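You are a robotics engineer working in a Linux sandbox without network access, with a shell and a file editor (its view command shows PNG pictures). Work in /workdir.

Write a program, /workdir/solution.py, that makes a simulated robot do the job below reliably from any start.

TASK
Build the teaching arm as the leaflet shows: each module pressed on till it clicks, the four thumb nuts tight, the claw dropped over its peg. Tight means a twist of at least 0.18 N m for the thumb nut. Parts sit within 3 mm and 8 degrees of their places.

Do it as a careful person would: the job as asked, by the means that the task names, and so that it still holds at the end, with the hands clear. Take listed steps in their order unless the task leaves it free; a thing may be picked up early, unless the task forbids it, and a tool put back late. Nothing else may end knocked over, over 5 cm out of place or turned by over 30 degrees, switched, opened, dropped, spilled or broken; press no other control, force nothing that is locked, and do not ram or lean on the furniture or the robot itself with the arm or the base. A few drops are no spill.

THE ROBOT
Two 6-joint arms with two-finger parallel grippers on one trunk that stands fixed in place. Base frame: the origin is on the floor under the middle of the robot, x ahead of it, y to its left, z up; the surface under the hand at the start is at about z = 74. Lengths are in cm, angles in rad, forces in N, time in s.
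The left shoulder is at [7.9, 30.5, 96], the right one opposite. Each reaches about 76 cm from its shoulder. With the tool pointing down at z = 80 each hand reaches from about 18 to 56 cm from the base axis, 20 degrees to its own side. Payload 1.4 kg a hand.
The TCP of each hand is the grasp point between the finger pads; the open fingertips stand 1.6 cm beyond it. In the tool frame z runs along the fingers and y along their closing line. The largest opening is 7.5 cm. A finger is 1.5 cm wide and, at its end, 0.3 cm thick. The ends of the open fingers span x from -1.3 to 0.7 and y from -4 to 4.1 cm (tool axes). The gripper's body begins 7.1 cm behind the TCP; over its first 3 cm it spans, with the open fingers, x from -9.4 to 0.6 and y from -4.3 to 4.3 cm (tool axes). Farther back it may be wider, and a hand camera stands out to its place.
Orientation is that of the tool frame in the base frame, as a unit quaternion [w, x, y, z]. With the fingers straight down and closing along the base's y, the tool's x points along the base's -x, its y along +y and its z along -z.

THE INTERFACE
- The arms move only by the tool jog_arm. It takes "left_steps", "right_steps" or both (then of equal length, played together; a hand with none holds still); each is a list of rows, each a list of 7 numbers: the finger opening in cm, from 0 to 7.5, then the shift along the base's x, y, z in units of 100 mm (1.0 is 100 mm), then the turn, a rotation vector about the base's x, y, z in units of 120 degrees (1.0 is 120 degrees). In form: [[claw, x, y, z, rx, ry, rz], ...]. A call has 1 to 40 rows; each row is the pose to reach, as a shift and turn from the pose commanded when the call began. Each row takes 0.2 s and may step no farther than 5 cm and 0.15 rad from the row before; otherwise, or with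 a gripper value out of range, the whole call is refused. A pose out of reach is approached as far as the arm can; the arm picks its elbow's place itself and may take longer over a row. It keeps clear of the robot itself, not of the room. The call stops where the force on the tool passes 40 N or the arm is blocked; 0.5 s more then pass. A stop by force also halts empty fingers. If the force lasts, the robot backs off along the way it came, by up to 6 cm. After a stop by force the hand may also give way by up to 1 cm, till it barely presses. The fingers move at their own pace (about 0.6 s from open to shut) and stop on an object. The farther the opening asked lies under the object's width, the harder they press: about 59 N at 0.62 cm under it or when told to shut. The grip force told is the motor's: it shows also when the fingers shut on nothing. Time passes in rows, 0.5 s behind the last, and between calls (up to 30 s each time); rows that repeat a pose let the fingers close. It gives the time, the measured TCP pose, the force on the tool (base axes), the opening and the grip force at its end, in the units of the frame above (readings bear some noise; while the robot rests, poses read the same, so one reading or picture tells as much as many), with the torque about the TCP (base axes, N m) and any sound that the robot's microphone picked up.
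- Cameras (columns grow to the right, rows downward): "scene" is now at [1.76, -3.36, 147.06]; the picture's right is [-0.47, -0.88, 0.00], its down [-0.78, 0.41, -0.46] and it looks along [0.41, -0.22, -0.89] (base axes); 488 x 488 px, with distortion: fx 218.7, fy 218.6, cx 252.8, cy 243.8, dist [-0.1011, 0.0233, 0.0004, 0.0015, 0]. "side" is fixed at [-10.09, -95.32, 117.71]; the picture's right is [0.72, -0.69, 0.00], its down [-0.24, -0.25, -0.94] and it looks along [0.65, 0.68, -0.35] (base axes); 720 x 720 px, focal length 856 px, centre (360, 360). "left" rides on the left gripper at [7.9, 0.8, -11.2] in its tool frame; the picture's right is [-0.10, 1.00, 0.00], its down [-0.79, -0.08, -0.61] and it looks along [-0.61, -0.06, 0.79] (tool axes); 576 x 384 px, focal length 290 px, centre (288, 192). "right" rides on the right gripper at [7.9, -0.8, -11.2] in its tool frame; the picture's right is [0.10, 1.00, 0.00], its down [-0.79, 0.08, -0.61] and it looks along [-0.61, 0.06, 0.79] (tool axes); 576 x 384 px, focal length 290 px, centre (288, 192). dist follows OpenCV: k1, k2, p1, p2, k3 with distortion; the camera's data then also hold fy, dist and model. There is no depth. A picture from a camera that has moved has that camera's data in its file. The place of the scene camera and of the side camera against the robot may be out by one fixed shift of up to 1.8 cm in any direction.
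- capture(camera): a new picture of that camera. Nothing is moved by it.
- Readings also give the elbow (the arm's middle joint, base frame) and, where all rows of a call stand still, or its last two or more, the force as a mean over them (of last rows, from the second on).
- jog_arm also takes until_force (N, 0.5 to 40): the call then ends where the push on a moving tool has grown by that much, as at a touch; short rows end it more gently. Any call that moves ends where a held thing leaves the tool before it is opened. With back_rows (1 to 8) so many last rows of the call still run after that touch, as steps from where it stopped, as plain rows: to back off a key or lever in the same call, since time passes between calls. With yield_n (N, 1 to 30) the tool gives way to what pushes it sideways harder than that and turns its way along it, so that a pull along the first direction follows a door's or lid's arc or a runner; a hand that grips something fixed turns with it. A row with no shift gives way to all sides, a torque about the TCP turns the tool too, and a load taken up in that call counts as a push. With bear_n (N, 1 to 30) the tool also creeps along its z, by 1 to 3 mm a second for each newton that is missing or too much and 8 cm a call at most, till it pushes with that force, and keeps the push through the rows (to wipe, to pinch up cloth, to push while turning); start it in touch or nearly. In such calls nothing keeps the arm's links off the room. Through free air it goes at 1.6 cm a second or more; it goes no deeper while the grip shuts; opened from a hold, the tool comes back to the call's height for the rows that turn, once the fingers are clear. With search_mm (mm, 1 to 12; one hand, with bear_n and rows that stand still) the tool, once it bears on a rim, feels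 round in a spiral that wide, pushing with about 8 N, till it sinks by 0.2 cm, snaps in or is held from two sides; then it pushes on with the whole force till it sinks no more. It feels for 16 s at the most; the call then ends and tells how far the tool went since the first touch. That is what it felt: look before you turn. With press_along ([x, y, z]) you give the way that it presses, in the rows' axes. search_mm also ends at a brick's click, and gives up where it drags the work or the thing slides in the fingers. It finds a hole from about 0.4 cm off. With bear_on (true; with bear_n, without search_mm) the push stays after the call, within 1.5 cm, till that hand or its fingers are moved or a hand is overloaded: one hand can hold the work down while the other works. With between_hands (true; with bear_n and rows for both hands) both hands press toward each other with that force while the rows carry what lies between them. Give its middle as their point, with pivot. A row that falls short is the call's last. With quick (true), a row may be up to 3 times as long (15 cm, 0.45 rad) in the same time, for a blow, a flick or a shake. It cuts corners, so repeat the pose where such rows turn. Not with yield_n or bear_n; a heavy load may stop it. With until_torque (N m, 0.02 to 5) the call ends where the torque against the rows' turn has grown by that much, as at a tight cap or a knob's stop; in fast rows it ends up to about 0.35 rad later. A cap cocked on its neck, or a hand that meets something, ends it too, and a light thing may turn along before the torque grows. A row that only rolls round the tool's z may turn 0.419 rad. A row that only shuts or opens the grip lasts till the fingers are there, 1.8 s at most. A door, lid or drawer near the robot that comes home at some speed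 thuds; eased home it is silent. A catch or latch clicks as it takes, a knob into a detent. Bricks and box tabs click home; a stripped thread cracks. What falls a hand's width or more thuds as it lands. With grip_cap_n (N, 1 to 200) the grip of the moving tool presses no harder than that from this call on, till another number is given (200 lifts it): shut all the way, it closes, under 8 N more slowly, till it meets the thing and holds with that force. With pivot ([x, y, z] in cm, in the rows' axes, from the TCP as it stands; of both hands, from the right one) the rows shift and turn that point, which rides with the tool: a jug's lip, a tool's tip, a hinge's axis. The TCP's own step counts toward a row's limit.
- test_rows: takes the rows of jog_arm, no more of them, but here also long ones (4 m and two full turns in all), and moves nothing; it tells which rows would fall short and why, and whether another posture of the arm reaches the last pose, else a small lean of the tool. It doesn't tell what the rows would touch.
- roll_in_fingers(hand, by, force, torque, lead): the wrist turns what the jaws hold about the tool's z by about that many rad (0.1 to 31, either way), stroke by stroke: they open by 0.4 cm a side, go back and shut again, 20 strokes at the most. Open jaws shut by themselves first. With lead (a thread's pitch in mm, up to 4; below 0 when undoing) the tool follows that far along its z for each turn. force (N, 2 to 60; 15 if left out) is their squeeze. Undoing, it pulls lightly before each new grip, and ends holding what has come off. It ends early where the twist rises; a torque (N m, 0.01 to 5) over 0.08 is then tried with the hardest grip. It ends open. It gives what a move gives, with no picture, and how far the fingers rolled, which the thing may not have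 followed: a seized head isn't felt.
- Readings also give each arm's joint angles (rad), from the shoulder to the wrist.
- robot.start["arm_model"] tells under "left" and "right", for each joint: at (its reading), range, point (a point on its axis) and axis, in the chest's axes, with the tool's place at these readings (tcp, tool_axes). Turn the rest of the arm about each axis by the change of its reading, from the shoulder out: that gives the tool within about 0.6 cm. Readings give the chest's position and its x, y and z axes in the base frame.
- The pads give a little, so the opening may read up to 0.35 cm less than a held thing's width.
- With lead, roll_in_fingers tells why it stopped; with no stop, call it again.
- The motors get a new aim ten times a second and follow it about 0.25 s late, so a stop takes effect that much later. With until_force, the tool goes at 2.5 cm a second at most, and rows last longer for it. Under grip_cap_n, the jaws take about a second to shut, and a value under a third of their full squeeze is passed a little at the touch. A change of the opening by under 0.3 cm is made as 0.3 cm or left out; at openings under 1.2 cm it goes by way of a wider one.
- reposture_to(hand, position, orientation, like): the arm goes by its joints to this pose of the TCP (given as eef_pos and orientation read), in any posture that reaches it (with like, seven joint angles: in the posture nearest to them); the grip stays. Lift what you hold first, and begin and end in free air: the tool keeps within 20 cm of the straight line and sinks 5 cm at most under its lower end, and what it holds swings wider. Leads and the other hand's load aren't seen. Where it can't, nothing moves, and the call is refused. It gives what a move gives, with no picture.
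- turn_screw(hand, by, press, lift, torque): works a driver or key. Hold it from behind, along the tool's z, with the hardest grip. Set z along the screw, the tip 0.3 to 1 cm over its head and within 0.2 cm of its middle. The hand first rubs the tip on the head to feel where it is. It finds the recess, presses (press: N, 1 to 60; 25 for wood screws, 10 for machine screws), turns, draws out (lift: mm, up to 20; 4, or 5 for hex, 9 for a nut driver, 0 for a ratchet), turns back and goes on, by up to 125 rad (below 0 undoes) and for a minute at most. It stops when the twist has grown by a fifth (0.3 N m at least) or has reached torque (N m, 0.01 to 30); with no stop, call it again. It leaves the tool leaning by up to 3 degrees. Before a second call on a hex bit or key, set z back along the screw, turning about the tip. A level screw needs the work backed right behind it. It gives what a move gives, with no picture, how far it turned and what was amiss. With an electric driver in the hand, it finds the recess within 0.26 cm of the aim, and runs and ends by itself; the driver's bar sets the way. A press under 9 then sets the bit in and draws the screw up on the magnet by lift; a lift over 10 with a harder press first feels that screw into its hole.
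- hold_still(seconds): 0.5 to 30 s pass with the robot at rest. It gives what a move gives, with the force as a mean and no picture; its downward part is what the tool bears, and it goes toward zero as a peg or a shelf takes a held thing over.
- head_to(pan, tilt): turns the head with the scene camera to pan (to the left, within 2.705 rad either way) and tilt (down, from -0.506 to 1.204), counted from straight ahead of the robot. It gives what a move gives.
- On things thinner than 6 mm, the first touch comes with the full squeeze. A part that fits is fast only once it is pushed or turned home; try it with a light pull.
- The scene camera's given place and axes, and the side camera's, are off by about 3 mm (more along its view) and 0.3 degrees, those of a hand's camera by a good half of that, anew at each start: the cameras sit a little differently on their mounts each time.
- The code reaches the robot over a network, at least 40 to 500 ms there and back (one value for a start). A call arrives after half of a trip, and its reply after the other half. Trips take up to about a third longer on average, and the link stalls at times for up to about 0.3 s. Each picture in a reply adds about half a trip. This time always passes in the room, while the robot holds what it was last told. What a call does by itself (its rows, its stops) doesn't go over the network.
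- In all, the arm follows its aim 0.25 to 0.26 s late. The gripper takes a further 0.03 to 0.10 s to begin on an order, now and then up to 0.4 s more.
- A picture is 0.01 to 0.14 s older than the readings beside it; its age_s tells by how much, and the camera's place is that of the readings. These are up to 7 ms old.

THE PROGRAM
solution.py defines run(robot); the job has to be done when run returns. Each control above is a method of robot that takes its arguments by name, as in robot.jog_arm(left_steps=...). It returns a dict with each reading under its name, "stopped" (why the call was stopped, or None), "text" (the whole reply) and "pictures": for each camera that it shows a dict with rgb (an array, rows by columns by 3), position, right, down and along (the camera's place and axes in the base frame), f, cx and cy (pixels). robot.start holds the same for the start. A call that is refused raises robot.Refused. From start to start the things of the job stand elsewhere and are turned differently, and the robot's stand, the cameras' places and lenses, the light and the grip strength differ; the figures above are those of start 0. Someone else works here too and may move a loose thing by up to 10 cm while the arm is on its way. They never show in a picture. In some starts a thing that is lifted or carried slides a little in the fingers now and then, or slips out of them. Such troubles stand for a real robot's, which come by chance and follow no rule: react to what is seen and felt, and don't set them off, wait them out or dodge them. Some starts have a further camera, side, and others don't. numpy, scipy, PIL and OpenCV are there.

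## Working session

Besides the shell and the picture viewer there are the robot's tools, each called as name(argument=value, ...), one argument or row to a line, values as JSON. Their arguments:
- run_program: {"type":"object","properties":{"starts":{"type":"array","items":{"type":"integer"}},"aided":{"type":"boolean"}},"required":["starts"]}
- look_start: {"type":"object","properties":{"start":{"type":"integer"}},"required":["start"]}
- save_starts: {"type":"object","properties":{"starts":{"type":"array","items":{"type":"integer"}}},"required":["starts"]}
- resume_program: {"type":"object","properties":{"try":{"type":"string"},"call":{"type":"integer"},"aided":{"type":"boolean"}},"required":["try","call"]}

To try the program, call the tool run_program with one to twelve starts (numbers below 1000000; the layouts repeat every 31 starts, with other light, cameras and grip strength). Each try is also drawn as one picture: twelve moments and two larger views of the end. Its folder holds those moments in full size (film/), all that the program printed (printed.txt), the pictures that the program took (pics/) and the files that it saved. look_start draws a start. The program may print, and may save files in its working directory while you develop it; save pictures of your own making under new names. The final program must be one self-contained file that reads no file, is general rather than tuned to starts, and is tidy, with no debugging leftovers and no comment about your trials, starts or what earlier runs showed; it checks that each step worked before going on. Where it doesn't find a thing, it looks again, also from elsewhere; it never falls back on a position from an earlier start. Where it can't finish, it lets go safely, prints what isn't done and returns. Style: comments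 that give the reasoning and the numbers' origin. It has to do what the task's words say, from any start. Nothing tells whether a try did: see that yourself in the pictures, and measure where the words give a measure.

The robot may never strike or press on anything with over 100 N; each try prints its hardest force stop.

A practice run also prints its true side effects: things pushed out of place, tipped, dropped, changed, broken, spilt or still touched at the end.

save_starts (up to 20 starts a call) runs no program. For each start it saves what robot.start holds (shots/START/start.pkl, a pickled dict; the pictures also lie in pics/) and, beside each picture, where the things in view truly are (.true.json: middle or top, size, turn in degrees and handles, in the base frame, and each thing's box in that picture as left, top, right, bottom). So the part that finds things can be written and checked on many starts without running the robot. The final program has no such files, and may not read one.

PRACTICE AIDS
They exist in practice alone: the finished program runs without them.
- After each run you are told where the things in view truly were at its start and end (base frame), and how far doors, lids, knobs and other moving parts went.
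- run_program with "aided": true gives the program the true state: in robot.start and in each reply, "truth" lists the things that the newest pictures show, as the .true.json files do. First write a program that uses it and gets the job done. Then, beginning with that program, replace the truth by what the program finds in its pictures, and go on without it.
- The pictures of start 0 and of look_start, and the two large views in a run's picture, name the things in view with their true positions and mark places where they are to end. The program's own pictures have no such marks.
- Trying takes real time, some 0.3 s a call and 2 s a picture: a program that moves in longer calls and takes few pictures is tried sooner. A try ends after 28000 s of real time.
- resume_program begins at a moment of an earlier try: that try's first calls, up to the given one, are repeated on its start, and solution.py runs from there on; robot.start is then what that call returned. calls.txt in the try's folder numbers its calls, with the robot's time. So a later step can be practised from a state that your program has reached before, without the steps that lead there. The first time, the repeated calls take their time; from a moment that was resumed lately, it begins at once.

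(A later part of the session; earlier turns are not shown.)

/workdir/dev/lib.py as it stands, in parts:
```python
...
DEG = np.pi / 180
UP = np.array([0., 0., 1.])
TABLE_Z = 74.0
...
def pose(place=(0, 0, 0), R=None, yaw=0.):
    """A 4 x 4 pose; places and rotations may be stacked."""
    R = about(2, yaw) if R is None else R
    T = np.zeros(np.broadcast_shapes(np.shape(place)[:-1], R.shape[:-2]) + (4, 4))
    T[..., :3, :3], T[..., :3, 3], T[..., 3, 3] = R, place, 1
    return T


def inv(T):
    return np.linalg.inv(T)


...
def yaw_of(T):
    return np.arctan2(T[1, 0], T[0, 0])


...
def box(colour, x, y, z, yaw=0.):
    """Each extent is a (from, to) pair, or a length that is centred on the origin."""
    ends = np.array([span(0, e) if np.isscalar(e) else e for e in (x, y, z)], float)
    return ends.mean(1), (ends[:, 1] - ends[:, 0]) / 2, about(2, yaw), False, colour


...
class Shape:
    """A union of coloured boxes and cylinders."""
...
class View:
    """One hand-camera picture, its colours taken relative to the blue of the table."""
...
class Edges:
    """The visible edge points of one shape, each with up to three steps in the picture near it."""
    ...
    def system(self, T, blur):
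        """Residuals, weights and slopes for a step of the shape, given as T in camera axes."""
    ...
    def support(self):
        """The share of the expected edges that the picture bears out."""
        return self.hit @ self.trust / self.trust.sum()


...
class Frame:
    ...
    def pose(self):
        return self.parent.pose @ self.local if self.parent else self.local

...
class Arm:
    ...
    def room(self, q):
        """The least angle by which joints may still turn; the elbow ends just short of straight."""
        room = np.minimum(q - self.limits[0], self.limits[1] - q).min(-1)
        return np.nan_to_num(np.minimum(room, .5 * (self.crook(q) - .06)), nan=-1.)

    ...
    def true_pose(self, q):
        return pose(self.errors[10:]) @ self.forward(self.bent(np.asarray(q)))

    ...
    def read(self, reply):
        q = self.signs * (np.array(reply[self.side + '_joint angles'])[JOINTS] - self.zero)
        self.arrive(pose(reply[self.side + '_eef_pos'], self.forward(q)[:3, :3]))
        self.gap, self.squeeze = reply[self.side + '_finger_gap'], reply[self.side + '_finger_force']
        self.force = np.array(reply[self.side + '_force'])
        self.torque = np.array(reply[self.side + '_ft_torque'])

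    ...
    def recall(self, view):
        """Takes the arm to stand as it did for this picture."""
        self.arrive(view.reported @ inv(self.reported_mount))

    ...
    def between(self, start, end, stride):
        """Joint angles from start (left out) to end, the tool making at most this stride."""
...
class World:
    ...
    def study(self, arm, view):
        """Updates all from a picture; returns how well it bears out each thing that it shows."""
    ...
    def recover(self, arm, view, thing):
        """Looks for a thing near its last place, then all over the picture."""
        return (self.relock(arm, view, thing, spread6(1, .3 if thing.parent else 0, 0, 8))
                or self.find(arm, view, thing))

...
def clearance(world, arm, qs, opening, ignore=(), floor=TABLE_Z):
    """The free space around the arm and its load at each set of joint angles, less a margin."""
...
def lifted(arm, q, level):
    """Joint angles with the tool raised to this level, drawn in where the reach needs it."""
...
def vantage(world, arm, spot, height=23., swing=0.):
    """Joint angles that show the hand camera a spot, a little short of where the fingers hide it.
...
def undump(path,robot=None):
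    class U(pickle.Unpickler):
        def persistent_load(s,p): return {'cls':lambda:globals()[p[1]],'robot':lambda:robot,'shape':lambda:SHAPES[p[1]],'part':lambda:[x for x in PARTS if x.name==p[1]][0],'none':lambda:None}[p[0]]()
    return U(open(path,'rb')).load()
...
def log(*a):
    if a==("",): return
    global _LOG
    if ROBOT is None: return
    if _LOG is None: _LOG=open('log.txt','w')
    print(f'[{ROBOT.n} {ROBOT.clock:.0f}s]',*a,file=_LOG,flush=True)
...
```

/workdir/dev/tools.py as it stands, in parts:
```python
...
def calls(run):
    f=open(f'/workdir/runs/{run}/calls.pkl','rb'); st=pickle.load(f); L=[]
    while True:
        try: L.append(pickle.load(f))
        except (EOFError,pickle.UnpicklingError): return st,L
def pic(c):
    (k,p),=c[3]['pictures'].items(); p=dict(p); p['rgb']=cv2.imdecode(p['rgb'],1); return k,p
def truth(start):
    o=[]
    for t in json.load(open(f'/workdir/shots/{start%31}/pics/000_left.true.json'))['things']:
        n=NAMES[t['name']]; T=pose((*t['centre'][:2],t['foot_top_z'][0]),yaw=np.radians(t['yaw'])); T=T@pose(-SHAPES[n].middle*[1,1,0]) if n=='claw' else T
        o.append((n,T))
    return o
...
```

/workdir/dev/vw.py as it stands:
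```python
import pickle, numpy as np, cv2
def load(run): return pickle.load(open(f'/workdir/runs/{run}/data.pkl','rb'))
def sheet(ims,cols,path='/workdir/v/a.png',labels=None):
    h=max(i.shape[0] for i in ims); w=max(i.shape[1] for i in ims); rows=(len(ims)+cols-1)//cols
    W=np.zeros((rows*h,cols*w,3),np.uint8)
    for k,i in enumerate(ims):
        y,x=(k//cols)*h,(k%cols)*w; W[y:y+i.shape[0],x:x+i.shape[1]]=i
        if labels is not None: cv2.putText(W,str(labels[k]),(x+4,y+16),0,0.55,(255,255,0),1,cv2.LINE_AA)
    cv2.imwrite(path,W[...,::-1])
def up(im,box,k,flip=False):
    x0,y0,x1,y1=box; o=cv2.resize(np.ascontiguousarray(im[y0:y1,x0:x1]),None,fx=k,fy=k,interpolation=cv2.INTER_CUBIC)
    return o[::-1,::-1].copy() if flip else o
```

View /workdir/v/a.png

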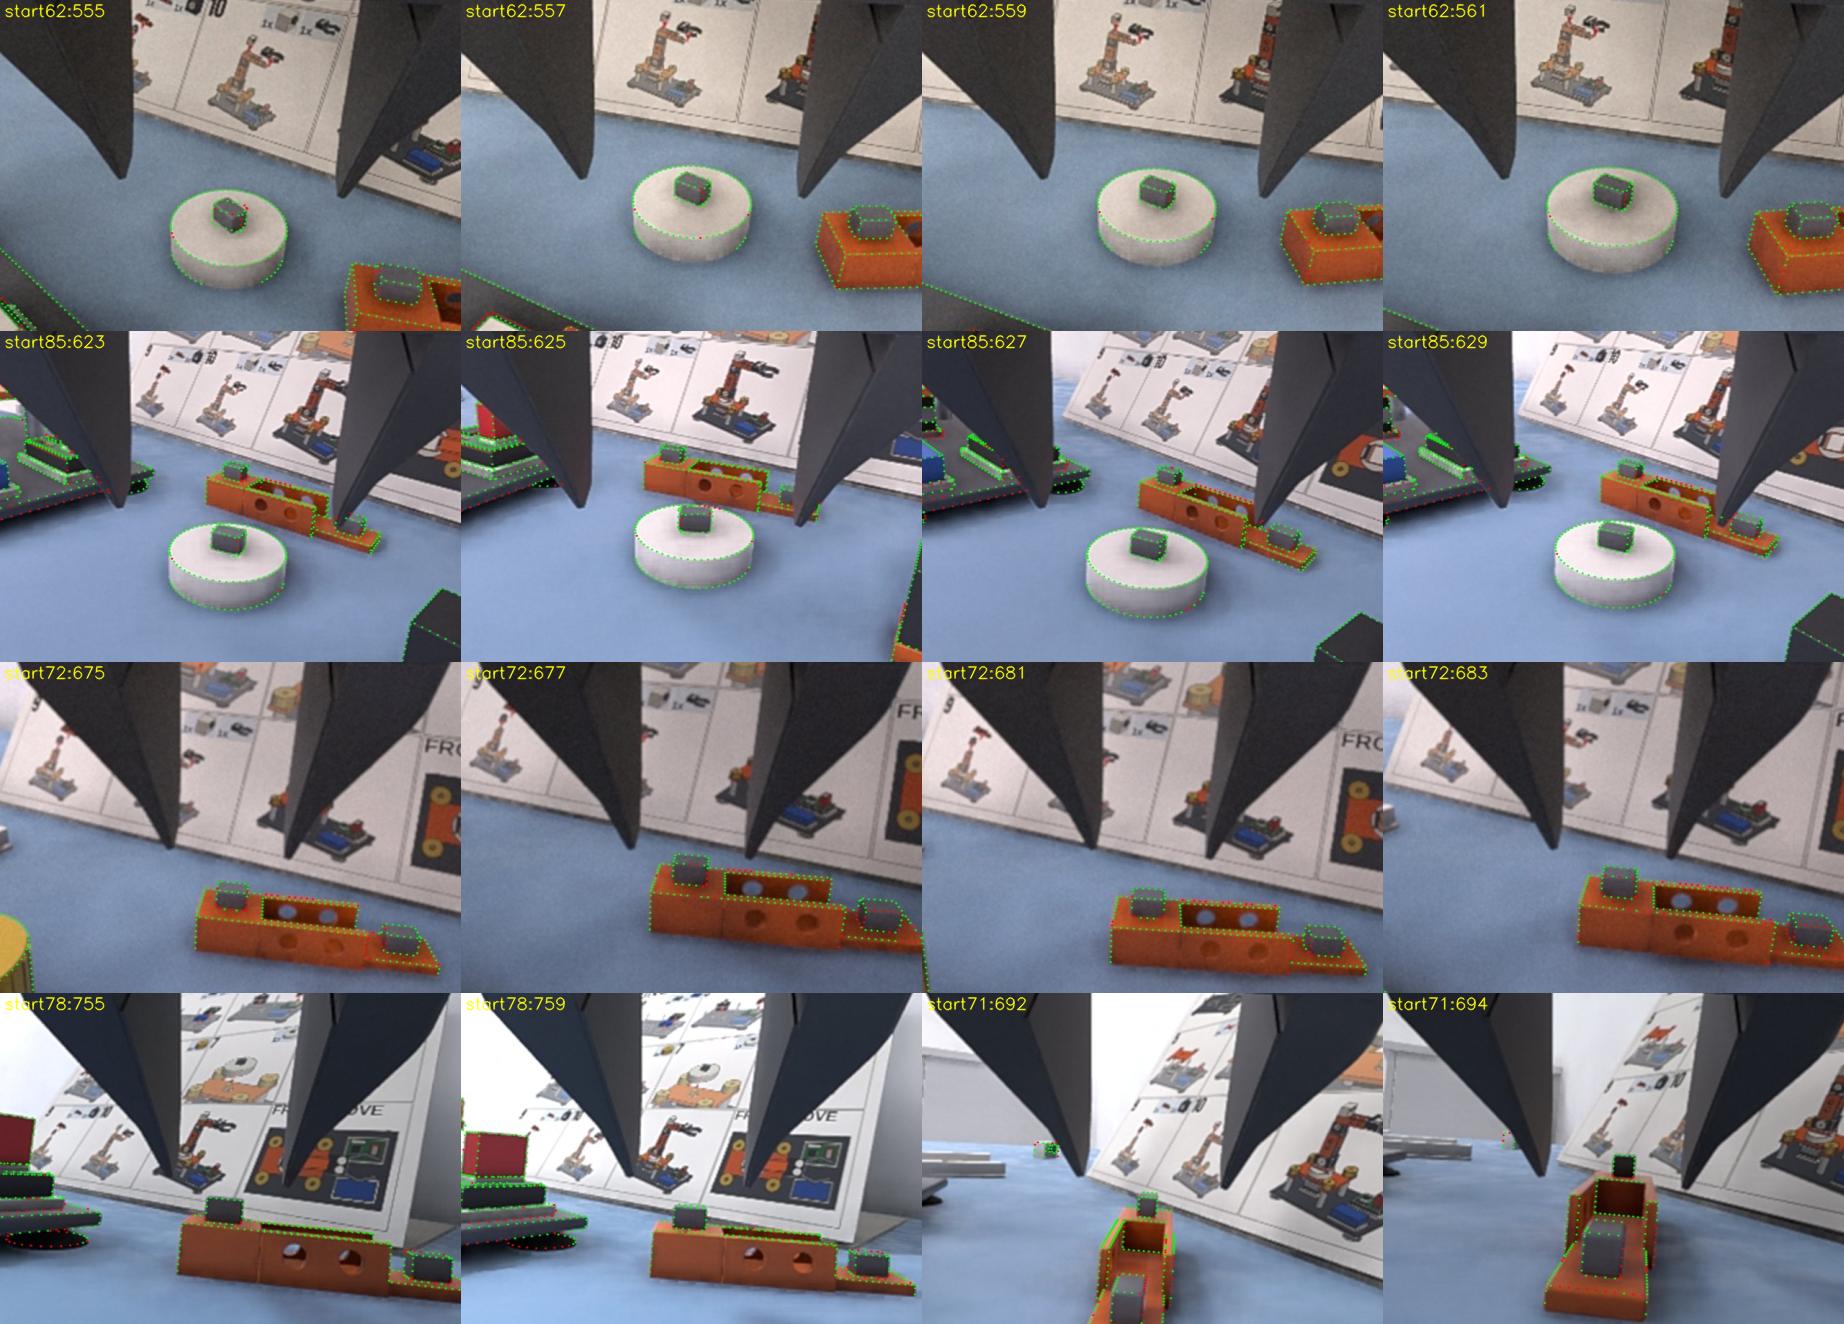

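```bash
cd /workdir/dev; cat > t_a.py <<'E'
from tools import *
st,L=calls('026_start1023')
print(np.array(st['arm_model']['right']['range']))
for c in L:
    if c[0] in (52,53,55,57):
        print(c[0],c[1],c[3]['right_joint angles'],c[3]['right_eef_pos'],np.round(c[2].get('right_steps',[[0]])[:3],3).tolist())
E
python t_a.py; cat lib.py mk.py res.py m_res.py; ls
```

```text
[[-2.58  3.02]
 [-1.54  2.06]
 [ 0.    0.  ]
 [ 0.03  3.05]
 [-1.54  1.54]
 [ 0.03  3.11]
 [-2.06  2.06]]
52 jog_arm [0.452, 1.065, 0.0, 1.478, 1.323, 1.953, -0.407] [32.89, -25.62, 78.0] [[0.0, -0.028, 0.002, -0.008, 0.0, 0.006, -0.001], [0.0, -0.031, 0.012, -0.037, 0.003, 0.004, -0.002], [0.0, -0.031, 0.012, -0.037, 0.003, 0.004, -0.002]]
53 jog_arm [0.496, 1.075, 0.0, 1.288, 1.52, 1.937, -0.375] [34.72, -22.96, 81.65] [[0.0, 0.0, 0.0, 0.0, 0.0, 0.0, 0.0], [0.0, 0.0, 0.0, 0.0, 0.0, 0.0, 0.0], [3.4, 0.0, 0.0, 0.0, 0.0, 0.0, 0.0]]
55 jog_arm [0.497, 1.073, 0.0, 1.295, 1.522, 1.937, -0.375] [34.53, -23.01, 81.67] [[3.8, 0.035, -0.011, 0.084, 0.003, -0.004, 0.007], [3.8, 0.051, -0.003, 0.191, 0.003, -0.004, 0.007], [3.8, 0.064, 0.004, 0.299, 0.003, -0.004, 0.007]]
57 jog_arm [-0.457, 0.094, 0.0, 1.66, 1.344, 1.581, -0.136] [29.29, -42.32, 99.48] [[3.8, -0.026, -0.089, 0.087, -0.006, 0.004, -0.003], [3.8, -0.011, -0.133, 0.129, -0.0, -0.004, -0.018], [3.8, 0.002, -0.178, 0.171, 0.005, -0.013, -0.033]]
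import collections
import functools
import itertools

import cv2
import numpy as np
from scipy.spatial import ConvexHull

DEG = np.pi / 180
UP = np.array([0., 0., 1.])
TABLE_Z = 74.0


# ---------------------------------------------------------------- geometry

def unit(v):
    return v / (np.linalg.norm(v, axis=-1, keepdims=True) + 1e-12)


def cross_matrix(v):
    return np.array([[0, -v[2], v[1]], [v[2], 0, -v[0]], [-v[1], v[0], 0]])


def turn(vector):
    return cv2.Rodrigues(np.array(vector, float))[0]


def turn_of(rotation):
    return cv2.Rodrigues(np.ascontiguousarray(rotation, float))[0].ravel()


def about(axis, angle):
    """Rotations about one coordinate axis, for an angle or an array of them."""
    i, j = (axis + 1) % 3, (axis + 2) % 3
    R = np.zeros(np.shape(angle) + (3, 3))
    R[..., axis, axis] = 1
    R[..., i, i] = R[..., j, j] = np.cos(angle)
    R[..., j, i] = np.sin(angle)
    R[..., i, j] = -np.sin(angle)
    return R


def pose(place=(0, 0, 0), R=None, yaw=0.):
    """A 4 x 4 pose; places and rotations may be stacked."""
    R = about(2, yaw) if R is None else R
    T = np.zeros(np.broadcast_shapes(np.shape(place)[:-1], R.shape[:-2]) + (4, 4))
    T[..., :3, :3], T[..., :3, 3], T[..., 3, 3] = R, place, 1
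    return T


def inv(T):
    return np.linalg.inv(T)


def move(T, points):
    return np.asarray(points, float) @ T[:3, :3].T + T[:3, 3]


def move_each(poses, points):
    return points @ poses[:, :3, :3].transpose(0, 2, 1) + poses[:, None, :3, 3]


def nudged(T, step):
    """T shifted by step[:3] and turned about its own origin by step[3:] (outer axes)."""
    return pose(T[:3, 3] + step[:3], turn(step[3:]) @ T[:3, :3])


def step_between(A, B):
    return np.r_[B[:3, 3] - A[:3, 3], turn_of(B[:3, :3] @ A[:3, :3].T)]


def raised(T, height):
    return pose(UP * height) @ T


def yaw_of(T):
    return np.arctan2(T[1, 0], T[0, 0])


def lean_of(T):
    return np.arccos(np.clip(T[2, 2], -1, 1))


# The six ways to lie on a table: upright, on one of four sides, upside down.
RESTS = np.array([about(axis, angle * DEG) for axis, angle in
                  ((0, 0), (0, 90), (0, -90), (1, 90), (1, -90), (0, 180))]).round()


def rest_of(T):
    """The number of the way to lie that a pose is nearest to."""
    return int((RESTS[:, 2] @ T[2, :3]).argmax())


def nearest_rotation(M):
    U, _, V = np.linalg.svd(M)
    return U @ V


# ---------------------------------------------------------------- solids

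(ANY, TABLE, BLACK, SLATE, GREY, WHITE, ORANGE, GOLD, GREEN, RED, BLUE, ALU, STEEL,
 MIRROR, FINGER) = range(15)
CUBE = np.array(list(itertools.product((-1., 1.), repeat=3)))
SIDES = (-1, 1)


def span(middle, length):
    return middle - length / 2, middle + length / 2


def box(colour, x, y, z, yaw=0.):
    """Each extent is a (from, to) pair, or a length that is centred on the origin."""
    ends = np.array([span(0, e) if np.isscalar(e) else e for e in (x, y, z)], float)
    return ends.mean(1), (ends[:, 1] - ends[:, 0]) / 2, about(2, yaw), False, colour


def rod(colour, diameter, x, y, z):
    """A cylinder along the axis whose extent is a (from, to) pair."""
    axis = [np.isscalar(e) for e in (x, y, z)].index(False)
    start, end = (x, y, z)[axis]
    half = np.array([diameter, diameter, abs(end - start)]) / 2
    middle = np.array([np.mean(e) for e in (x, y, z)])
    return middle, half, np.roll(np.eye(3), axis + 1, 0), True, colour


class Shape:
    """A union of coloured boxes and cylinders."""

    def __init__(self, solids):
        self.solids = solids
        self.centre, self.half, self.axes, self.round, self.colour = map(np.array, zip(*solids))
        corners = CUBE * self.half[:, None] @ self.axes.transpose(0, 2, 1) + self.centre[:, None]
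        self.low, self.high = corners.min((0, 1)), corners.max((0, 1))
        self.middle = (self.low + self.high) / 2
        self.radius = np.linalg.norm(self.high - self.low) / 2
        self._skin = None

    def placed(self, T):
        return [(move(T, c), h, T[:3, :3] @ R, *rest) for c, h, R, *rest in self.solids]

    def extent(self, direction):
        """How far the shape's box reaches back and forth along a direction."""
        reach = (self.middle + CUBE * (self.high - self.low) / 2) @ direction
        return reach.min(), reach.max()

    def on_table(self, T):
        """The pose under T in which the shape lies flat on the table."""
        rest = RESTS[rest_of(T)]
        return pose((*T[:2, 3], TABLE_Z - self.extent(rest[2])[0]),
                    about(2, yaw_of(T[:3, :3] @ rest.T)) @ rest)

    def distance(self, points):
        """Signed distance of the points from the surface."""
        local = (points - self.centre[:, None]) @ self.axes
        radial = np.linalg.norm(local[self.round, :, :2], axis=2)
        local[self.round, :, 0] = radial
        local[self.round, :, 1] = 0
        beyond = np.abs(local) - self.half[:, None]
        return (np.linalg.norm(np.maximum(beyond, 0), axis=2) + np.minimum(beyond.max(2), 0)).min(0)

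    def cast(self, eye, rays):
        """Ray parameter, colour and normal at the first hit of each ray."""
        o = np.einsum('mji,mj->mi', self.axes, eye - self.centre)[:, :, None].astype('f4')
        d = (self.axes.transpose(0, 2, 1) @ rays.T).astype('f4') + 1e-9
        half = self.half[:, :, None].astype('f4')
        middle, width = -o / d, np.abs(half / d)
        near, far = middle - width, middle + width
        r = self.round
        if r.any():
            a = d[r, 0] ** 2 + d[r, 1] ** 2
            b = -(o[r, 0] * d[r, 0] + o[r, 1] * d[r, 1]) / a
            c = (half[r, 0] ** 2 - (o[r, 0] + b * d[r, 0]) ** 2 - (o[r, 1] + b * d[r, 1]) ** 2) / a
            root = np.sign(c) * np.sqrt(np.abs(c))
            near[r, 0] = near[r, 1] = b - root
            far[r, 0] = far[r, 1] = b + root
        t = near.max(1)
        t[(t > far.min(1)) | (t < 0)] = np.inf
        solid, ray = t.argmin(0), np.arange(len(rays))
        t, face = t[solid, ray], near[solid, :, ray].argmax(1)
        normal = np.zeros((len(rays), 3))
        normal[ray, face] = -np.sign(d[solid, face, ray])
        wall = r[solid] & (face < 2) & np.isfinite(t)
        s = solid[wall]
        normal[wall, :2] = unit(o[s, :2, 0] + t[wall, None] * d[s, :2, ray[wall]])
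        return t, self.colour[solid], np.einsum('nij,nj->ni', self.axes[solid], normal)

    def outline(self, eye, spacing):
        """Points and directions along the edges and rims that face the eye."""
        points, directions = [], []
        for centre, half, axes, is_round, _ in self.solids:
            e = axes.T @ (eye - centre)
            found, lines = [], []
            if is_round:
                count = max(8, int(2 * np.pi * half[0] / spacing))
                ring = about(2, np.arange(count) * 2 * np.pi / count)
                for end in SIDES:
                    seen = (end * e[2] > half[2]) | (ring[:, :, 0] @ e > half[0])
                    if half[2] > .03 or end * e[2] > 0:
                        found.append((ring[seen, :, 0] + end * UP, ring[seen, :, 1]))
                off_axis = np.hypot(e[0], e[1])
                if off_axis > 1.05 * half[0]:
                    for side in SIDES:
                        angle = np.arctan2(e[1], e[0]) + side * np.arccos(half[0] / off_axis)
                        lines.append((2, about(2, angle)[:, 0]))
            else:
                for axis, a, b in itertools.product(range(3), SIDES, SIDES):
                    i, j = (axis + 1) % 3, (axis + 2) % 3
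                    doubled = (half[i] < .03 and a * e[i] < 0) or (half[j] < .03 and b * e[j] < 0)
                    if (a * e[i] > half[i] or b * e[j] > half[j]) and not doubled:
                        lines.append((axis, np.roll([0., a, b], axis)))
            for axis, through in lines:
                count = int(2 * half[axis] / spacing + .5)
                along = np.tile(np.eye(3)[axis], (count, 1))
                found.append((through + along * (2 * np.arange(count)[:, None] + 1 - count)
                              / max(count, 1), along))
            for spots, along in found:
                points.append(centre + spots * half @ axes.T)
                directions.append(along @ axes.T)
        return np.vstack(points), np.vstack(directions)

    def skin(self):
        """Points on the outer surface: places, normals, colours and the area of each."""
        if self._skin is None:
            spacing = .16 * self.radius ** .85
            patches = []
            for centre, half, axes, is_round, colour in self.solids:
                ticks = [np.linspace(-1, 1, n) * (h - .08) if n > 1 else np.zeros(1)
                         for h, n in zip(half, (2 * half / spacing + 1).astype(int))]
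                faces = []
                for axis, side in itertools.product([2] if is_round else range(3), SIDES):
                    grid = [[side * half[i]] if i == axis else ticks[i] for i in range(3)]
                    spots = np.array(list(itertools.product(*grid)))
                    area = 4 * half.prod() / half[axis] / len(spots)
                    if is_round:
                        spots = spots[np.hypot(spots[:, 0], spots[:, 1]) < half[0]]
                    faces.append((spots, side * np.eye(3)[axis], area))
                count = max(6, 3 * len(ticks[0])) if is_round else 0
                for out in about(2, np.arange(count) * 2 * np.pi / max(count, 1))[:, :, 0]:
                    faces.append((out * half[0] + np.outer(ticks[2], UP), out,
                                  4 * np.pi * half[0] * half[2] / count / len(ticks[2])))
                for spots, normal, area in faces:
                    patches += [(centre + axes @ s, axes @ normal, colour, area) for s in spots]
            places, normals, colours, areas = map(np.array, zip(*patches))
            outer = self.distance(places + .05 * normals) > .03
            self._skin = places[outer], normals[outer], colours[outer], areas[outer]
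        return self._skin


class Wedge:
    """A stretch of a finger: the convex hull of two rectangular sections."""

    def __init__(self, first, second):
        self.ends = np.array([first, second], float)
        corners = self.ends.reshape(-1, 3)
        self.planes = np.unique(ConvexHull(corners).equations.round(6), axis=0)
        self.middle = corners.mean(0)
        self.radius = np.linalg.norm(corners - self.middle, axis=1).max()

    def cast(self, eye, rays):
        slope = rays @ self.planes[:, :3].T + 1e-12
        t = -(self.planes[:, :3] @ eye + self.planes[:, 3]) / slope
        near = np.where(slope < 0, t, -np.inf)
        face, far = near.argmax(1), np.where(slope > 0, t, np.inf).min(1)
        t = near.max(1)
        t[(t > far) | (t < 0)] = np.inf
        return t, np.full(len(rays), FINGER), self.planes[face, :3]


def cast(items, rays, table):
    """Depth, colour, normal and item index that each ray meets (all in camera axes)."""
    depth = (table[:3, 2] @ table[:3, 3]) / (rays @ table[:3, 2] + 1e-12)
    depth[depth < 0] = np.inf
    colour = np.where(depth < 200, TABLE, ANY)
    normal = np.tile(table[:3, 2], (len(rays), 1))
    item = np.full(len(rays), -1)
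    heading = unit(rays)
    for k, (shape, T) in enumerate(items):
        middle = move(T, shape.middle)
        along = heading @ middle
        near = (middle @ middle - along ** 2 < shape.radius ** 2) & (along > -shape.radius)
        if near.any():
            i = np.flatnonzero(near)
            t, c, n = shape.cast(-T[:3, 3] @ T[:3, :3], rays[i] @ T[:3, :3])
            hit = np.isfinite(t) & (t < depth[i] + 1e-3)
            i = i[hit]
            depth[i], colour[i], normal[i], item[i] = t[hit], c[hit], n[hit] @ T[:3, :3].T, k
    return depth, colour, normal, item


# ---------------------------------------------------------------- the kit's shapes
# Sizes are in cm, measured in hand-camera pictures of the kit. Each shape has its origin in the
# middle of its underside (under its socket, if it has one) and its x along the base's when fitted.

BASE_TOP, TRAY_TOP, STAND_TOP = 1.385, .8, 1.4
STUDS = [(x, y) for y in (3.6, -3.6) for x in (-8.7, .3)]       # those far from the robot first
LEAFLET_SLOPE = 1.08


def seat_wall(x, y, length, width):
    """The low white wall around a module's seat on the base."""
    thick, z = .29, (BASE_TOP, 1.87)
    return ([box(WHITE, span(x, length), span(y + s * (width - thick) / 2, thick), z) for s in SIDES]
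            + [box(WHITE, span(x + s * (length - thick) / 2, thick), span(y, width), z) for s in SIDES])


def claw_link(side, start, end):
    dx, dy = np.subtract(end, start)
    x, y = np.add(start, end) / 2
    return box(GREY, span(x, np.hypot(dx, dy)), span(side * y, .59), (.02, 1.13),
               side * np.arctan2(dy, dx))


SHAPES = {kind: Shape(solids) for kind, solids in {
    'base': [box(SLATE, 21.76, 13., (.77, BASE_TOP)),
             *[rod(STEEL, .56, x, y, (BASE_TOP, 5.6)) for x, y in STUDS],
             *[rod(ALU, .56, x, y, (5.6, 6.38)) for x, y in STUDS],
             *seat_wall(-4.21, 0, 4.65, 2.67), *seat_wall(6.79, -3.79, 6.29, 3.69),
             *seat_wall(6.79, 3.02, 6.27, 4.67),
             *[rod(BLACK, 3.17, a * 9.48, b * 5.08, (0, .15)) for a in SIDES for b in SIDES]],
    'battery': [box(BLUE, 5.52, 2.93, (0, 1.78))],
    'board': [box(BLACK, 5.48, 3.91, (0, 1.35)), box(GREEN, 5.28, 3.7, (1.35, 1.44)),
              box(WHITE, span(1.39, 1.38), 2.37, (1.44, 1.71)),
              box(GOLD, span(1.39, .43), 1.55, (1.71, 2.34)),
              box(BLACK, span(-1.28, 1.36), span(-.08, 1.36), (1.44, 1.56)),
              box(WHITE, span(-1.31, 2.2), span(1.4, .59), (1.44, 1.62))],
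    'radio': [box(RED, 1.35, 2.34, (0, 1.93)), box(ALU, .83, 1.66, (1.93, 1.97))],
    'servo': [box(BLACK, 3.92, 1.93, (0, 1.11)), box(STEEL, 3.92, 1.93, (1.11, 2.29)),
              box(BLACK, 3.92, 1.93, (2.29, 3.5)), rod(WHITE, 1.48, 0, 0, (3.5, 4.42)),
              box(GOLD, .97, .55, (4.42, 5.22))],
< truncated lines 341-2252 >
...)

    def lift(self, arm, rise):
        world, thing = self.world, arm.held
        arm.steer(raised(arm.tool.pose, rise), stride=1.2)
        world.kalman.loosen(thing, [.04, .01, .04, .1 * DEG, .4 * DEG, .1 * DEG])
        before = thing.local   #DEV
        watch(world, arm)
        log('  lifted', fmt(step_between(before, thing.local)), round(float(thing.support), 2), arm.gap)   #DEV

    def square_up(self, arm, thing, grip):
        """Feeds in that shutting the fingers has centred the part and laid it flat to the pads."""
        kalman, flat_sided = self.world.kalman, grip.hold.closing is not None
        yaw = 6 if flat_sided else 2 if thing.kind == 'disc' else 0
        # A part that is met askew either turns to the pads or stays wedged by its corners.
        if grip.skew and arm.gap < grip.hold.width + .1:
            thing.local = thing.local @ pose(grip.centre, yaw=grip.skew) @ pose(-grip.centre)
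        elif grip.skew:
            flat_sided = False
        kalman.loosen(thing, [.05 + .4 * abs(grip.skew), .4, .03, 2 * DEG, .7 * DEG, yaw * DEG],
                      thing.local[:3, :3] @ about(2, grip.heading))
        T, slopes = thing.within(arm.tool)
        lever = T[:3, :3] @ grip.centre
        rows = [(slopes[:3] - cross_matrix(lever) @ slopes[3:])[1]]
        residuals, spread = [-(T[:3, 3] + lever)[1]], [.04]
        for axis in [UP] + flat_sided * [about(2, grip.heading)[:, 0]]:
            along = T[:3, :3] @ axis
            rows.append(-(cross_matrix(along) @ slopes[3:])[1])
            residuals.append(-along[1])
            spread.append(.4 * DEG)
        kalman.observe(np.array(rows), np.array(residuals), spread)

    def put_down(self, arm, spot, opening):
        """Sets the held part on the table, feeling for it."""
        world, thing = self.world, arm.held
        self.bring(arm, arm.joints_for(raised(spot, 2.5) @ inv(thing.local)))
        watch(world, arm)
        arm.steer(raised(spot, .7) @ inv(thing.local), stride=.7)
        unloaded = arm.force[2]
        for height in (-.1, -.4, -.7, -1.):
            arm.steer(raised(spot, height) @ inv(thing.local), stride=.3, free=False)
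            log('  down', height, arm.force, unloaded)   #DEV
            if arm.force[2] > unloaded + 3:
                break
        thing.rest_on(None, thing.shape.on_table(thing.pose), spread6(.3, .03, .2, 3))
        let_go(arm, opening, self.grip.standoff)
        view = arm.capture()
        world.confirm(arm, view, world.study(arm, view), thing)

    def relay(self, part, spot, plan):
        """Takes a part to another spot on the table."""
        thing = self.world[part.name]
        self.pick(part, plan)
        self.lift(plan.arm, 3.5)
        arrival = spot @ plan.spin @ plan.grip.pose @ thing.local
        self.put_down(plan.arm, thing.shape.on_table(arrival), plan.release)

    def set_aside(self, arm):
        """Puts the held part on a free spot that leaves the hand room, lying as it does now."""
        thing = arm.held
        spots = free_spots(self.world, thing, rest_of(thing.pose))
        grasps = spots @ inv(thing.local)
        rooms = [(*hand_room(self.world, arm, thing, [raised(grasps[k], .4)], self.grip, 2.5, (1.4,)),
                  spots[k]) for k in np.argsort(strain(arm, grasps, 3.5))[:40]]
        opening, _, spot = max(rooms, key=lambda room: min(room[1], .1))
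        self.put_down(arm, spot, opening)

    def free_hands(self):
        """After a setback: sets down what a hand still holds, and draws the hands back."""
        world = self.world
        for arm in world.arms:
            thing = arm.held
            if thing:
                arm.jog([arm.aim] * 2)
            if thing and arm.gap < self.grip.hold.width - .6:
                # It has slipped out, and lies somewhere below.
                thing.rest_on(None, thing.shape.on_table(thing.pose), spread6(1, .05, .5, 6))
                arm.held, thing.found = None, False
            elif thing:
                self.set_aside(arm)
            elif clearance(world, arm, arm.q, arm.gap)[0] < .5:
                let_go(arm, max(arm.opening, min(arm.gap + 1.2, WIDEST)), 4)

    # ---- one part after another

    def height_on(self, part):
        """How high a part stands over its seat; infinite if it is somewhere else."""
        thing = self.world[part.name]
        shift = (inv(self.world[part.host].pose) @ thing.pose)[:3, 3] - part.seat[:3, 3]
        return shift[2] if thing.known and np.linalg.norm(shift[:2]) < .3 else np.inf

    def is_on(self, part):
        return -.5 < self.height_on(part) < (.75 if part.kind == 'nut' else .26)

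    def set_on(self, part):
        """Takes a part to its seat, by way of the table where that gives a much better grip."""
        world, thing = self.world, self.world[part.name]
        for _ in range(4):
            if rest_of(thing.pose):
                log('===== righting', part.name, rest_of(thing.pose))   #DEV
                self.relay(part, *plan_righting(world, part, thing.pose, self.whim))
        if rest_of(thing.pose):
            raise Setback('it lies toppled over')
        engaged = 0 < self.height_on(part) < part.depth - .1
        for _ in range(3):
            target = world[part.host].pose @ part.seat
            plan = plan_move(world, part, thing.pose, target, True, self.whim)
            cost = plan.cost if plan else np.inf
            stopover = cost > 1.6 and not engaged and plan_stopover(
                world, part, thing.pose, target, self.whim)
            if not stopover or stopover[0] + 1.2 > cost:
                break
            _, spot, plan = stopover
            log('===== stopover', part.name, plan.arm.side, round(plan.grip.heading / DEG), round(plan.grip.tilt / DEG), round(plan.grip.skew / DEG), 'cost %.1f -> %.1f' % (cost, stopover[0]), spot[:2, 3])   #DEV
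            self.relay(part, spot, plan)
            plan = None
        if not plan:
            raise Setback('no hand can take it to its seat')
        log('=====', part.name, plan.arm.side, round(plan.grip.heading / DEG), round(plan.grip.tilt / DEG), 'cost %.1f' % plan.cost, plan.opening, plan.release)   #DEV
        self.pick(part, plan)
        fitting = Fitting(world, part, plan, engaged)
        if not engaged:
            self.lift(plan.arm, 3.5)
            self.bring(plan.arm, plan.arm.joints_for(fitting.goal(part.depth + 2)))
        fitting.run()

    def tighten(self, part):
        world = self.world
        swing = plan_swing(world, world[part.name], (world['base'].pose @ part.seat)[:3, 3],
                           Tightening.OPEN, self.last_arm)
        arm = swing.arm
        log('===== strokes', part.name, arm.side, 'tilt', round(swing.grip.tilt / DEG), 'sweep', round((swing.first - swing.last) / DEG), 'secs', round(swing.seconds()))   #DEV
        dump(self, f'j{ROBOT.n}_tig{part.name[-1]}.pkl')   #DEV
        tightening = Tightening(world, part, swing, self.squeeze.get(arm, 55.))
        self.bring(arm, arm.joints_for(back(tightening.at(tightening.heading), 4.5)), Tightening.OPEN)
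        tightening.run()

    def fit(self, part):
        """Gets one part on, starting afresh after each setback. Returns whether it is on."""
        thing, self.failures = self.world[part.name], 0
        for attempt in range(14):
            try:
                if attempt:
                    self.free_hands()
                for needed in (self.world['base'], thing):
                    while not needed.known:
                        self.seek(needed)
                if not self.is_on(part):
                    self.set_on(part)
                if self.is_on(part):
                    if part.kind == 'nut':
                        self.tighten(part)
                    return True
            except (Setback, self.robot.Refused) as setback:
                print(f'{part.name}: {setback}')
                log('SETBACK', part.name, setback, '|', ' '.join(f'{f.name}:{f.lineno}' for f in traceback.extract_tb(setback.__traceback__)))   #DEV
                self.failures += getattr(setback, 'blame', True)
                if self.failures > 4:
                    break
        return False

    def run(self):
        try:
            self.survey()
            self.build()
        except (Setback, self.robot.Refused) as setback:
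            print(setback)
        self.finish()

    def build(self):
        for part in PARTS[len(self.done):]:
            dump(self, f'j{ROBOT.n}_{part.name[:3] + part.name[-1]}.pkl')   #DEV
            if not self.fit(part):
                break
            self.done.append(part)

    def finish(self):
        """Lets go of everything, takes the hands clear and says what is not done."""
        for step in (self.free_hands, *(lambda arm=arm: self.park(arm) for arm in self.world.arms)):
            try:
                step()
            except (Setback, self.robot.Refused) as setback:
                print(setback)
        missing = [part.name for part in PARTS if part not in self.done]
        print('Not done: ' + ', '.join(missing) if missing else 'The teaching arm is built.')
        log('END', missing)   #DEV

import pickle, time, sys, traceback, io, os
class Recorder:
    """logs every call and reply (pictures by number)"""
    def __init__(s,robot,n=0):
        s.r=robot; s.start=robot.start; s.Refused=robot.Refused; s.n=n; s.f=open('calls.pkl','wb'); s.clock=robot.start.get('clock',0)
        pickle.dump(dict(robot.start),s.f); s.truth=robot.start.get('truth')
    def __getattr__(s,name):
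        if name.startswith('__'): raise AttributeError(name)
        fn=getattr(s.r,name)
        def call(**kw):
            t=time.time(); r=fn(**kw); s.n+=1; s.clock=r.get('clock',s.clock); s.truth=r.get('truth',s.truth)
            d=dict(r)
            if 'pictures' in d: d['pictures']={k:{a:(b if a!='rgb' else cv2.imencode('.png',b,[cv2.IMWRITE_PNG_COMPRESSION,1])[1]) for a,b in v.items()} for k,v in d['pictures'].items()}
            pickle.dump((s.n,name,kw,d,time.time()-t),s.f); s.f.flush(); return r
        return call
class _P(pickle.Pickler):
    def persistent_id(s,o):
        if isinstance(o,type) and globals().get(o.__name__) is o: return ('cls',o.__name__)
        if type(o).__name__ in('Recorder','Replay'): return ('robot',)
        if isinstance(o,Shape):
            for k,v in SHAPES.items():
                if v is o: return ('shape',k)
        if isinstance(o,Part): return ('part',o.name)
        if isinstance(o,(Edges,View,Evidence)): return ('none',)
def dump(o,path):
    with open(path,'wb') as f: _P(f).dump(o)
def undump(path,robot=None):
    class U(pickle.Unpickler):
        def persistent_load(s,p): return {'cls':lambda:globals()[p[1]],'robot':lambda:robot,'shape':lambda:SHAPES[p[1]],'part':lambda:[x for x in PARTS if x.name==p[1]][0],'none':lambda:None}[p[0]]()
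    return U(open(path,'rb')).load()
ROBOT=None; _LOG=None
np.set_printoptions(precision=2,suppress=True,linewidth=220)
def log(*a):
    if a==("",): return
    global _LOG
    if ROBOT is None: return
    if _LOG is None: _LOG=open('log.txt','w')
    print(f'[{ROBOT.n} {ROBOT.clock:.0f}s]',*a,file=_LOG,flush=True)
def fmt(step): return '(%.2f %.2f %.2f|%.1f %.1f %.1f)'%(*step[:3],*(np.asarray(step[3:])/DEG))
def snap(world,arm,view,supports):
    if ROBOT is None: return
    log('look',' '.join(f'{t.name}:{x:.2f}' for t,x in supports.items()))
    """overlay picture for debugging"""
    os.makedirs('ov',exist_ok=True); k=2
    im=cv2.resize(view.rgb.astype('u1'),None,fx=k,fy=k,interpolation=cv2.INTER_CUBIC); Ci=inv(arm.camera.pose)
    for t,e in world.edges.items():
        for p,h in zip((view.project(move(Ci@t.pose,e.points))+.5)*k-.5,e.hit):
            if abs(p).max()<5000: cv2.circle(im,tuple(np.round(p*8).astype(int)),7,(0,255,0) if h>.5 else (255,0,0),-1,cv2.LINE_AA,3)
    cv2.imwrite(f'ov/{getattr(view,"n",ROBOT.n)}.jpg',im[::-1,::-1,::-1],[cv2.IMWRITE_JPEG_QUALITY,85])
def guarded(fn):
    def run(robot):
        global ROBOT; ROBOT=Recorder(robot); t=time.time()
        try: fn(ROBOT)
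        except BaseException as e:
            log(traceback.format_exc()); print('EXC',repr(e)[:100])
        log('real',round(time.time()-t),'cpu',round(time.process_time()))
    return run
# builds solution.py for practice: library + recorder + a main file
import sys,glob
parts=[open(f).read() for f in sorted(glob.glob('/workdir/src/[a-z]_*.py'))]
lib=''.join(parts)+'\n'+open('/workdir/dev/rec.py').read()
open('/workdir/dev/lib.py','w').write(lib)
if len(sys.argv)>1:
    open('/workdir/solution.py','w').write(lib+'\n'+'\n'.join(open(f).read() for f in sys.argv[1:]))
# res.py run snapshot-name : registers a snapshot for m_res.py and prints the resume arguments
import sys,json,os,glob,re
from tools import *
R='/workdir/dev/resume.json'; d=json.load(open(R)) if os.path.exists(R) else {}
for a in sys.argv[1:]:
    run,nm=a.split(':'); st,L=calls(run)
    path=sorted(glob.glob(f'/workdir/runs/{run}/j*{nm}.pkl'),key=lambda p:int(re.findall(r'/j(\d+)_',p)[0]))[0]; n=int(re.findall(r'/j(\d+)_',path)[0])
    total=sum(1 for l in open(f'/workdir/runs/{run}/calls.txt') if re.match(r'\s*\d+',l))
    r=([st]+[c[3] for c in L[:n] if 'clock' in c[3]])[-1]
    d[path]=[r['clock']]
    print(run,'call',n+total-len(L),os.path.basename(path),d[path])
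json.dump(d,open(R,'w'))
@guarded
def run(robot):
    import json
    d=json.load(open('/workdir/dev/resume.json')); here=os.getcwd().split('_start')[-1]
    path=min((p for p in d if f'_start{here}/' in p),key=lambda p:abs(d[p][0]-robot.start['clock']))
    log('resume',path,d[path][0],robot.start['clock'])
    job=undump(path,robot); n=json.load(open('/workdir/dev/howmany.json'))
    for part in PARTS[len(job.done):][:n]:
        dump(job, f'j{ROBOT.n}_{part.name[:3] + part.name[-1]}.pkl')
        if not job.fit(part): break
        job.done.append(part)
    dump(job, f'j{ROBOT.n}_end.pkl')
    if len(job.done)==len(PARTS): job.finish()
W0.pkl
W1.pkl
W10.pkl
W11.pkl
W12.pkl
W13.pkl
W14.pkl
W15.pkl
W16.pkl
W17.pkl
W18.pkl
W19.pkl
W2.pkl
W20.pkl
W21.pkl
W22.pkl
W23.pkl
W24.pkl
W25.pkl
W26.pkl
W27.pkl
W29.pkl
W3.pkl
W4.pkl
W5.pkl
W6.pkl
W7.pkl
W8.pkl
W9.pkl
__pycache__
a.txt
an2.py
an3.py
an4.py
arm.py
b.txt
ba0.py
ba1.py
ba2.py
brief.py
cam0_0.pkl
cam0_18.pkl
cam0_24.pkl
col.json
col.py
col0.json
col2.py
coldata.pkl
coldata2.pkl
comp.py
core.py
fr.pkl
fr.py
howmany.json
kin.py
kk.py
lagan.py
lay.py
leaf.py
lg.sh
lib.py
m_cam.py
m_common.py
m_e1.py
m_e2.py
m_e3.py
m_e4.py
m_e5.py
m_e6.py
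m_e7.py
m_e8.py
m_full.py
m_mix.py
m_res.py
m_survey.py
m_sv.py
mk.py
names.py
ovs.py
par.json
q1.py
q2.py
q3.py
q4.py
q5.py
rec.py
res.py
resume.json
shapes.py
showcalls.py
state.pkl
sv1.pkl
sv11.pkl
sv14.pkl
sv17.pkl
sv2.pkl
sv21.pkl
sv26.pkl
sv29.pkl
sv3.pkl
sv5.pkl
sv7.pkl
sv9.pkl
sv_sum.py
t1.py
t_a.py
t_b.py
t_c.py
t_far.py
t_off.py
t_plan.py
t_sp.py
t_survey.py
t_sv.py
t_sw.py
t_top.py
t_w.py
t_x.py
t_y.py
t_z.py
tools.py
vis.py
vw.py
```

```bash
cd /workdir/dev; cat > t_peg.py <<'E'
from tools import *
import re
PEG=Shape([box(GREY, 1.34, .79, (1.27, 2.16))])
for r in sorted(glob.glob('/workdir/runs/0[12]*_start*')):
    f=glob.glob(r+'/j*_disc.pkl')
    if not f: continue
    run=os.path.basename(r); start=int(run.split('start')[1])
    lines=[l for l in open(r+'/log.txt') if ' peg ' in l]
    if not lines: continue
    try: job=undump(f[0])
    except Exception as e: print(run,'old'); continue
    st,L=calls(run); tr=[yaw_of(T)/DEG for n,T in truth(start) if n=='disc']
    for l in lines:
        n=int(l[1:].split()[0]); c=[c for c in L if c[0]==n][0]; side,p=pic(c); w=job.world; arm=[a for a in w.arms if a.side==side][0]
        arm.gap=7.5; view=View(p,arm.table_tint); arm.recall(view); disc=w['disc']; sup=w.study(arm,view)
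        if sup.get(disc,0)<.6: w.recover(arm,view,disc)
        Ci=inv(arm.camera.pose); yaws=np.arange(-90,90,4); out=[]
        for blur in (.7,1.2):
            fits=[]
            for y in yaws:
                T=Ci@disc.pose@pose(yaw=y*DEG)
                e=Edges(view,[(PEG,T),(disc.shape,T)][:1]+[(Shape(disc.shape.solids[:1]),T)],0,Ci@pose(UP*TABLE_Z),3)
                if e.count: e.system(T,blur)
                fits.append(e.support() if e.count else 0)
            fits=np.array(fits); sm=(np.roll(fits,1)+2*fits+np.roll(fits,-1))/4
            k=sm.argmax(); far=abs((yaws-yaws[k]+90)%180-90)>20
            out.append('%5.0f (%.2f/%.2f)'%((yaw_of(disc.pose)/DEG+yaws[k])%180-180,sm[k],sm[far].max()))
        print(run,n,'truth',np.round(np.array(tr)%180-180),'old',l.split()[-1],'edges',*out)
E
python t_peg.py
```

```text
026_start62 555 truth [-111.] old -78 edges  -110 (0.81/0.65)  -110 (0.85/0.79)
026_start62 557 truth [-111.] old -93 edges  -109 (0.82/0.61)  -109 (0.85/0.77)
026_start62 559 truth [-111.] old -91 edges  -109 (0.82/0.66)  -109 (0.85/0.79)
026_start63 580 truth [-90.] old -101 edges   -89 (0.85/0.67)   -89 (0.87/0.80)
026_start65 540 truth [-77.] old -84 edges   -76 (0.84/0.69)   -76 (0.87/0.82)
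026_start69 592 truth [-74.] old -82 edges   -74 (0.82/0.54)   -74 (0.85/0.73)
026_start71 573 truth [-101.] old -105 edges  -101 (0.83/0.59)  -101 (0.85/0.77)
026_start72 597 truth [-124.] old -114 edges  -126 (0.81/0.57)  -126 (0.84/0.70)
026_start78 652 truth [-70.] old -83 edges   -71 (0.81/0.69)   -71 (0.84/0.80)
026_start79 569 truth [-98.] old -86 edges   -98 (0.82/0.66)  -102 (0.85/0.81)
026_start85 623 truth [-68.] old -89 edges   -69 (0.82/0.68)   -69 (0.85/0.81)
026_start85 625 truth [-68.] old -47 edges   -69 (0.81/0.60)   -65 (0.84/0.78)
026_start85 627 truth [-68.] old -68 edges   -73 (0.82/0.66)   -73 (0.85/0.80)
026_start85 629 truth [-68.] old -75 edges   -69 (0.82/0.65)   -69 (0.85/0.78)
```

```bash
cd /workdir/dev; cat > t_a.py <<'E'
from tools import *
job=undump(glob.glob('/workdir/runs/026_start79/j*_head.pkl')[0]); w=job.world
st,L=calls('026_start79')
r=[c for c in L if c[0]==675][0][3]
for a in w.arms: a.read(r); a.aim=a.q; a.held=None
arm=w.arms[0]; w['head'].found=False
print(arm.q,arm.room(arm.q),arm.tool.pose[:3,3])
goal=vantage(w,arm,np.array([39.91,-15.79,74.02]),height=17); print(goal)
heights = arm.true_pose([arm.q, goal])[:, 2, 3]
routes = [[arm.q, goal]] + [[arm.q, lifted(arm, arm.q, level), lifted(arm, goal, level), goal] for level in heights.min() + np.array([3, 6, 9, 13, 17, 22, 28])]
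for route in routes:
    if not np.isfinite(route).all(): print('nan'); continue
    path = np.array([route[0]] + [q for a, b in zip(route, route[1:]) for q in arm.between(a, b, 1.2)])
    free=clearance(w, arm, path, 7.5, floor=TABLE_Z + 4.5)
    print(arm.room(np.array(route)),free[:8],free.min(),free.argmin(),len(free))
E
python t_a.py
```

```text
[ 0.09  0.33  2.54 -0.3  -0.66 -0.79] 0.5148801553114755 [ 37.81 -19.94  78.67]
[0.45 0.29 1.76 1.07 0.01 0.01]
[0.51 0.47] [-1.29 -1.39 -1.46 -1.49 -1.49 -1.45 -1.38 -1.28] -1.4897942642490765 3 32
[0.51 0.55 0.47 0.47] [-1.29 -0.3   0.7   1.71  1.59  1.5   1.43  1.39] -1.2905637290218184 0 36
[0.51 0.59 0.47 0.47] [-1.29 -0.33  0.65  1.65  2.66  3.68  4.    4.  ] -1.2905637290218184 0 39
[0.51 0.65 0.47 0.47] [-1.29 -0.36  0.59  1.57  2.56  3.56  4.    4.  ] -1.2905637290218184 0 42
[0.51 0.75 0.44 0.47] [-1.29 -0.41  0.5   1.43  2.39  3.37  4.    4.  ] -1.2905637290218184 0 46
[0.51 0.87 0.29 0.47] [-1.29 -0.46  0.4   1.29  2.2   3.14  4.    4.  ] -1.2905637290218184 0 53
[0.51 0.82 0.09 0.47] [-1.29 -0.52  0.28  1.11  1.97  2.87  3.79  4.  ] -1.2905637290218184 0 63
[ 0.51  0.58 -0.18  0.47] [-1.29 -0.61  0.1   0.84  1.61  2.42  3.25  4.  ] -1.2905637290218184 0 75
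```

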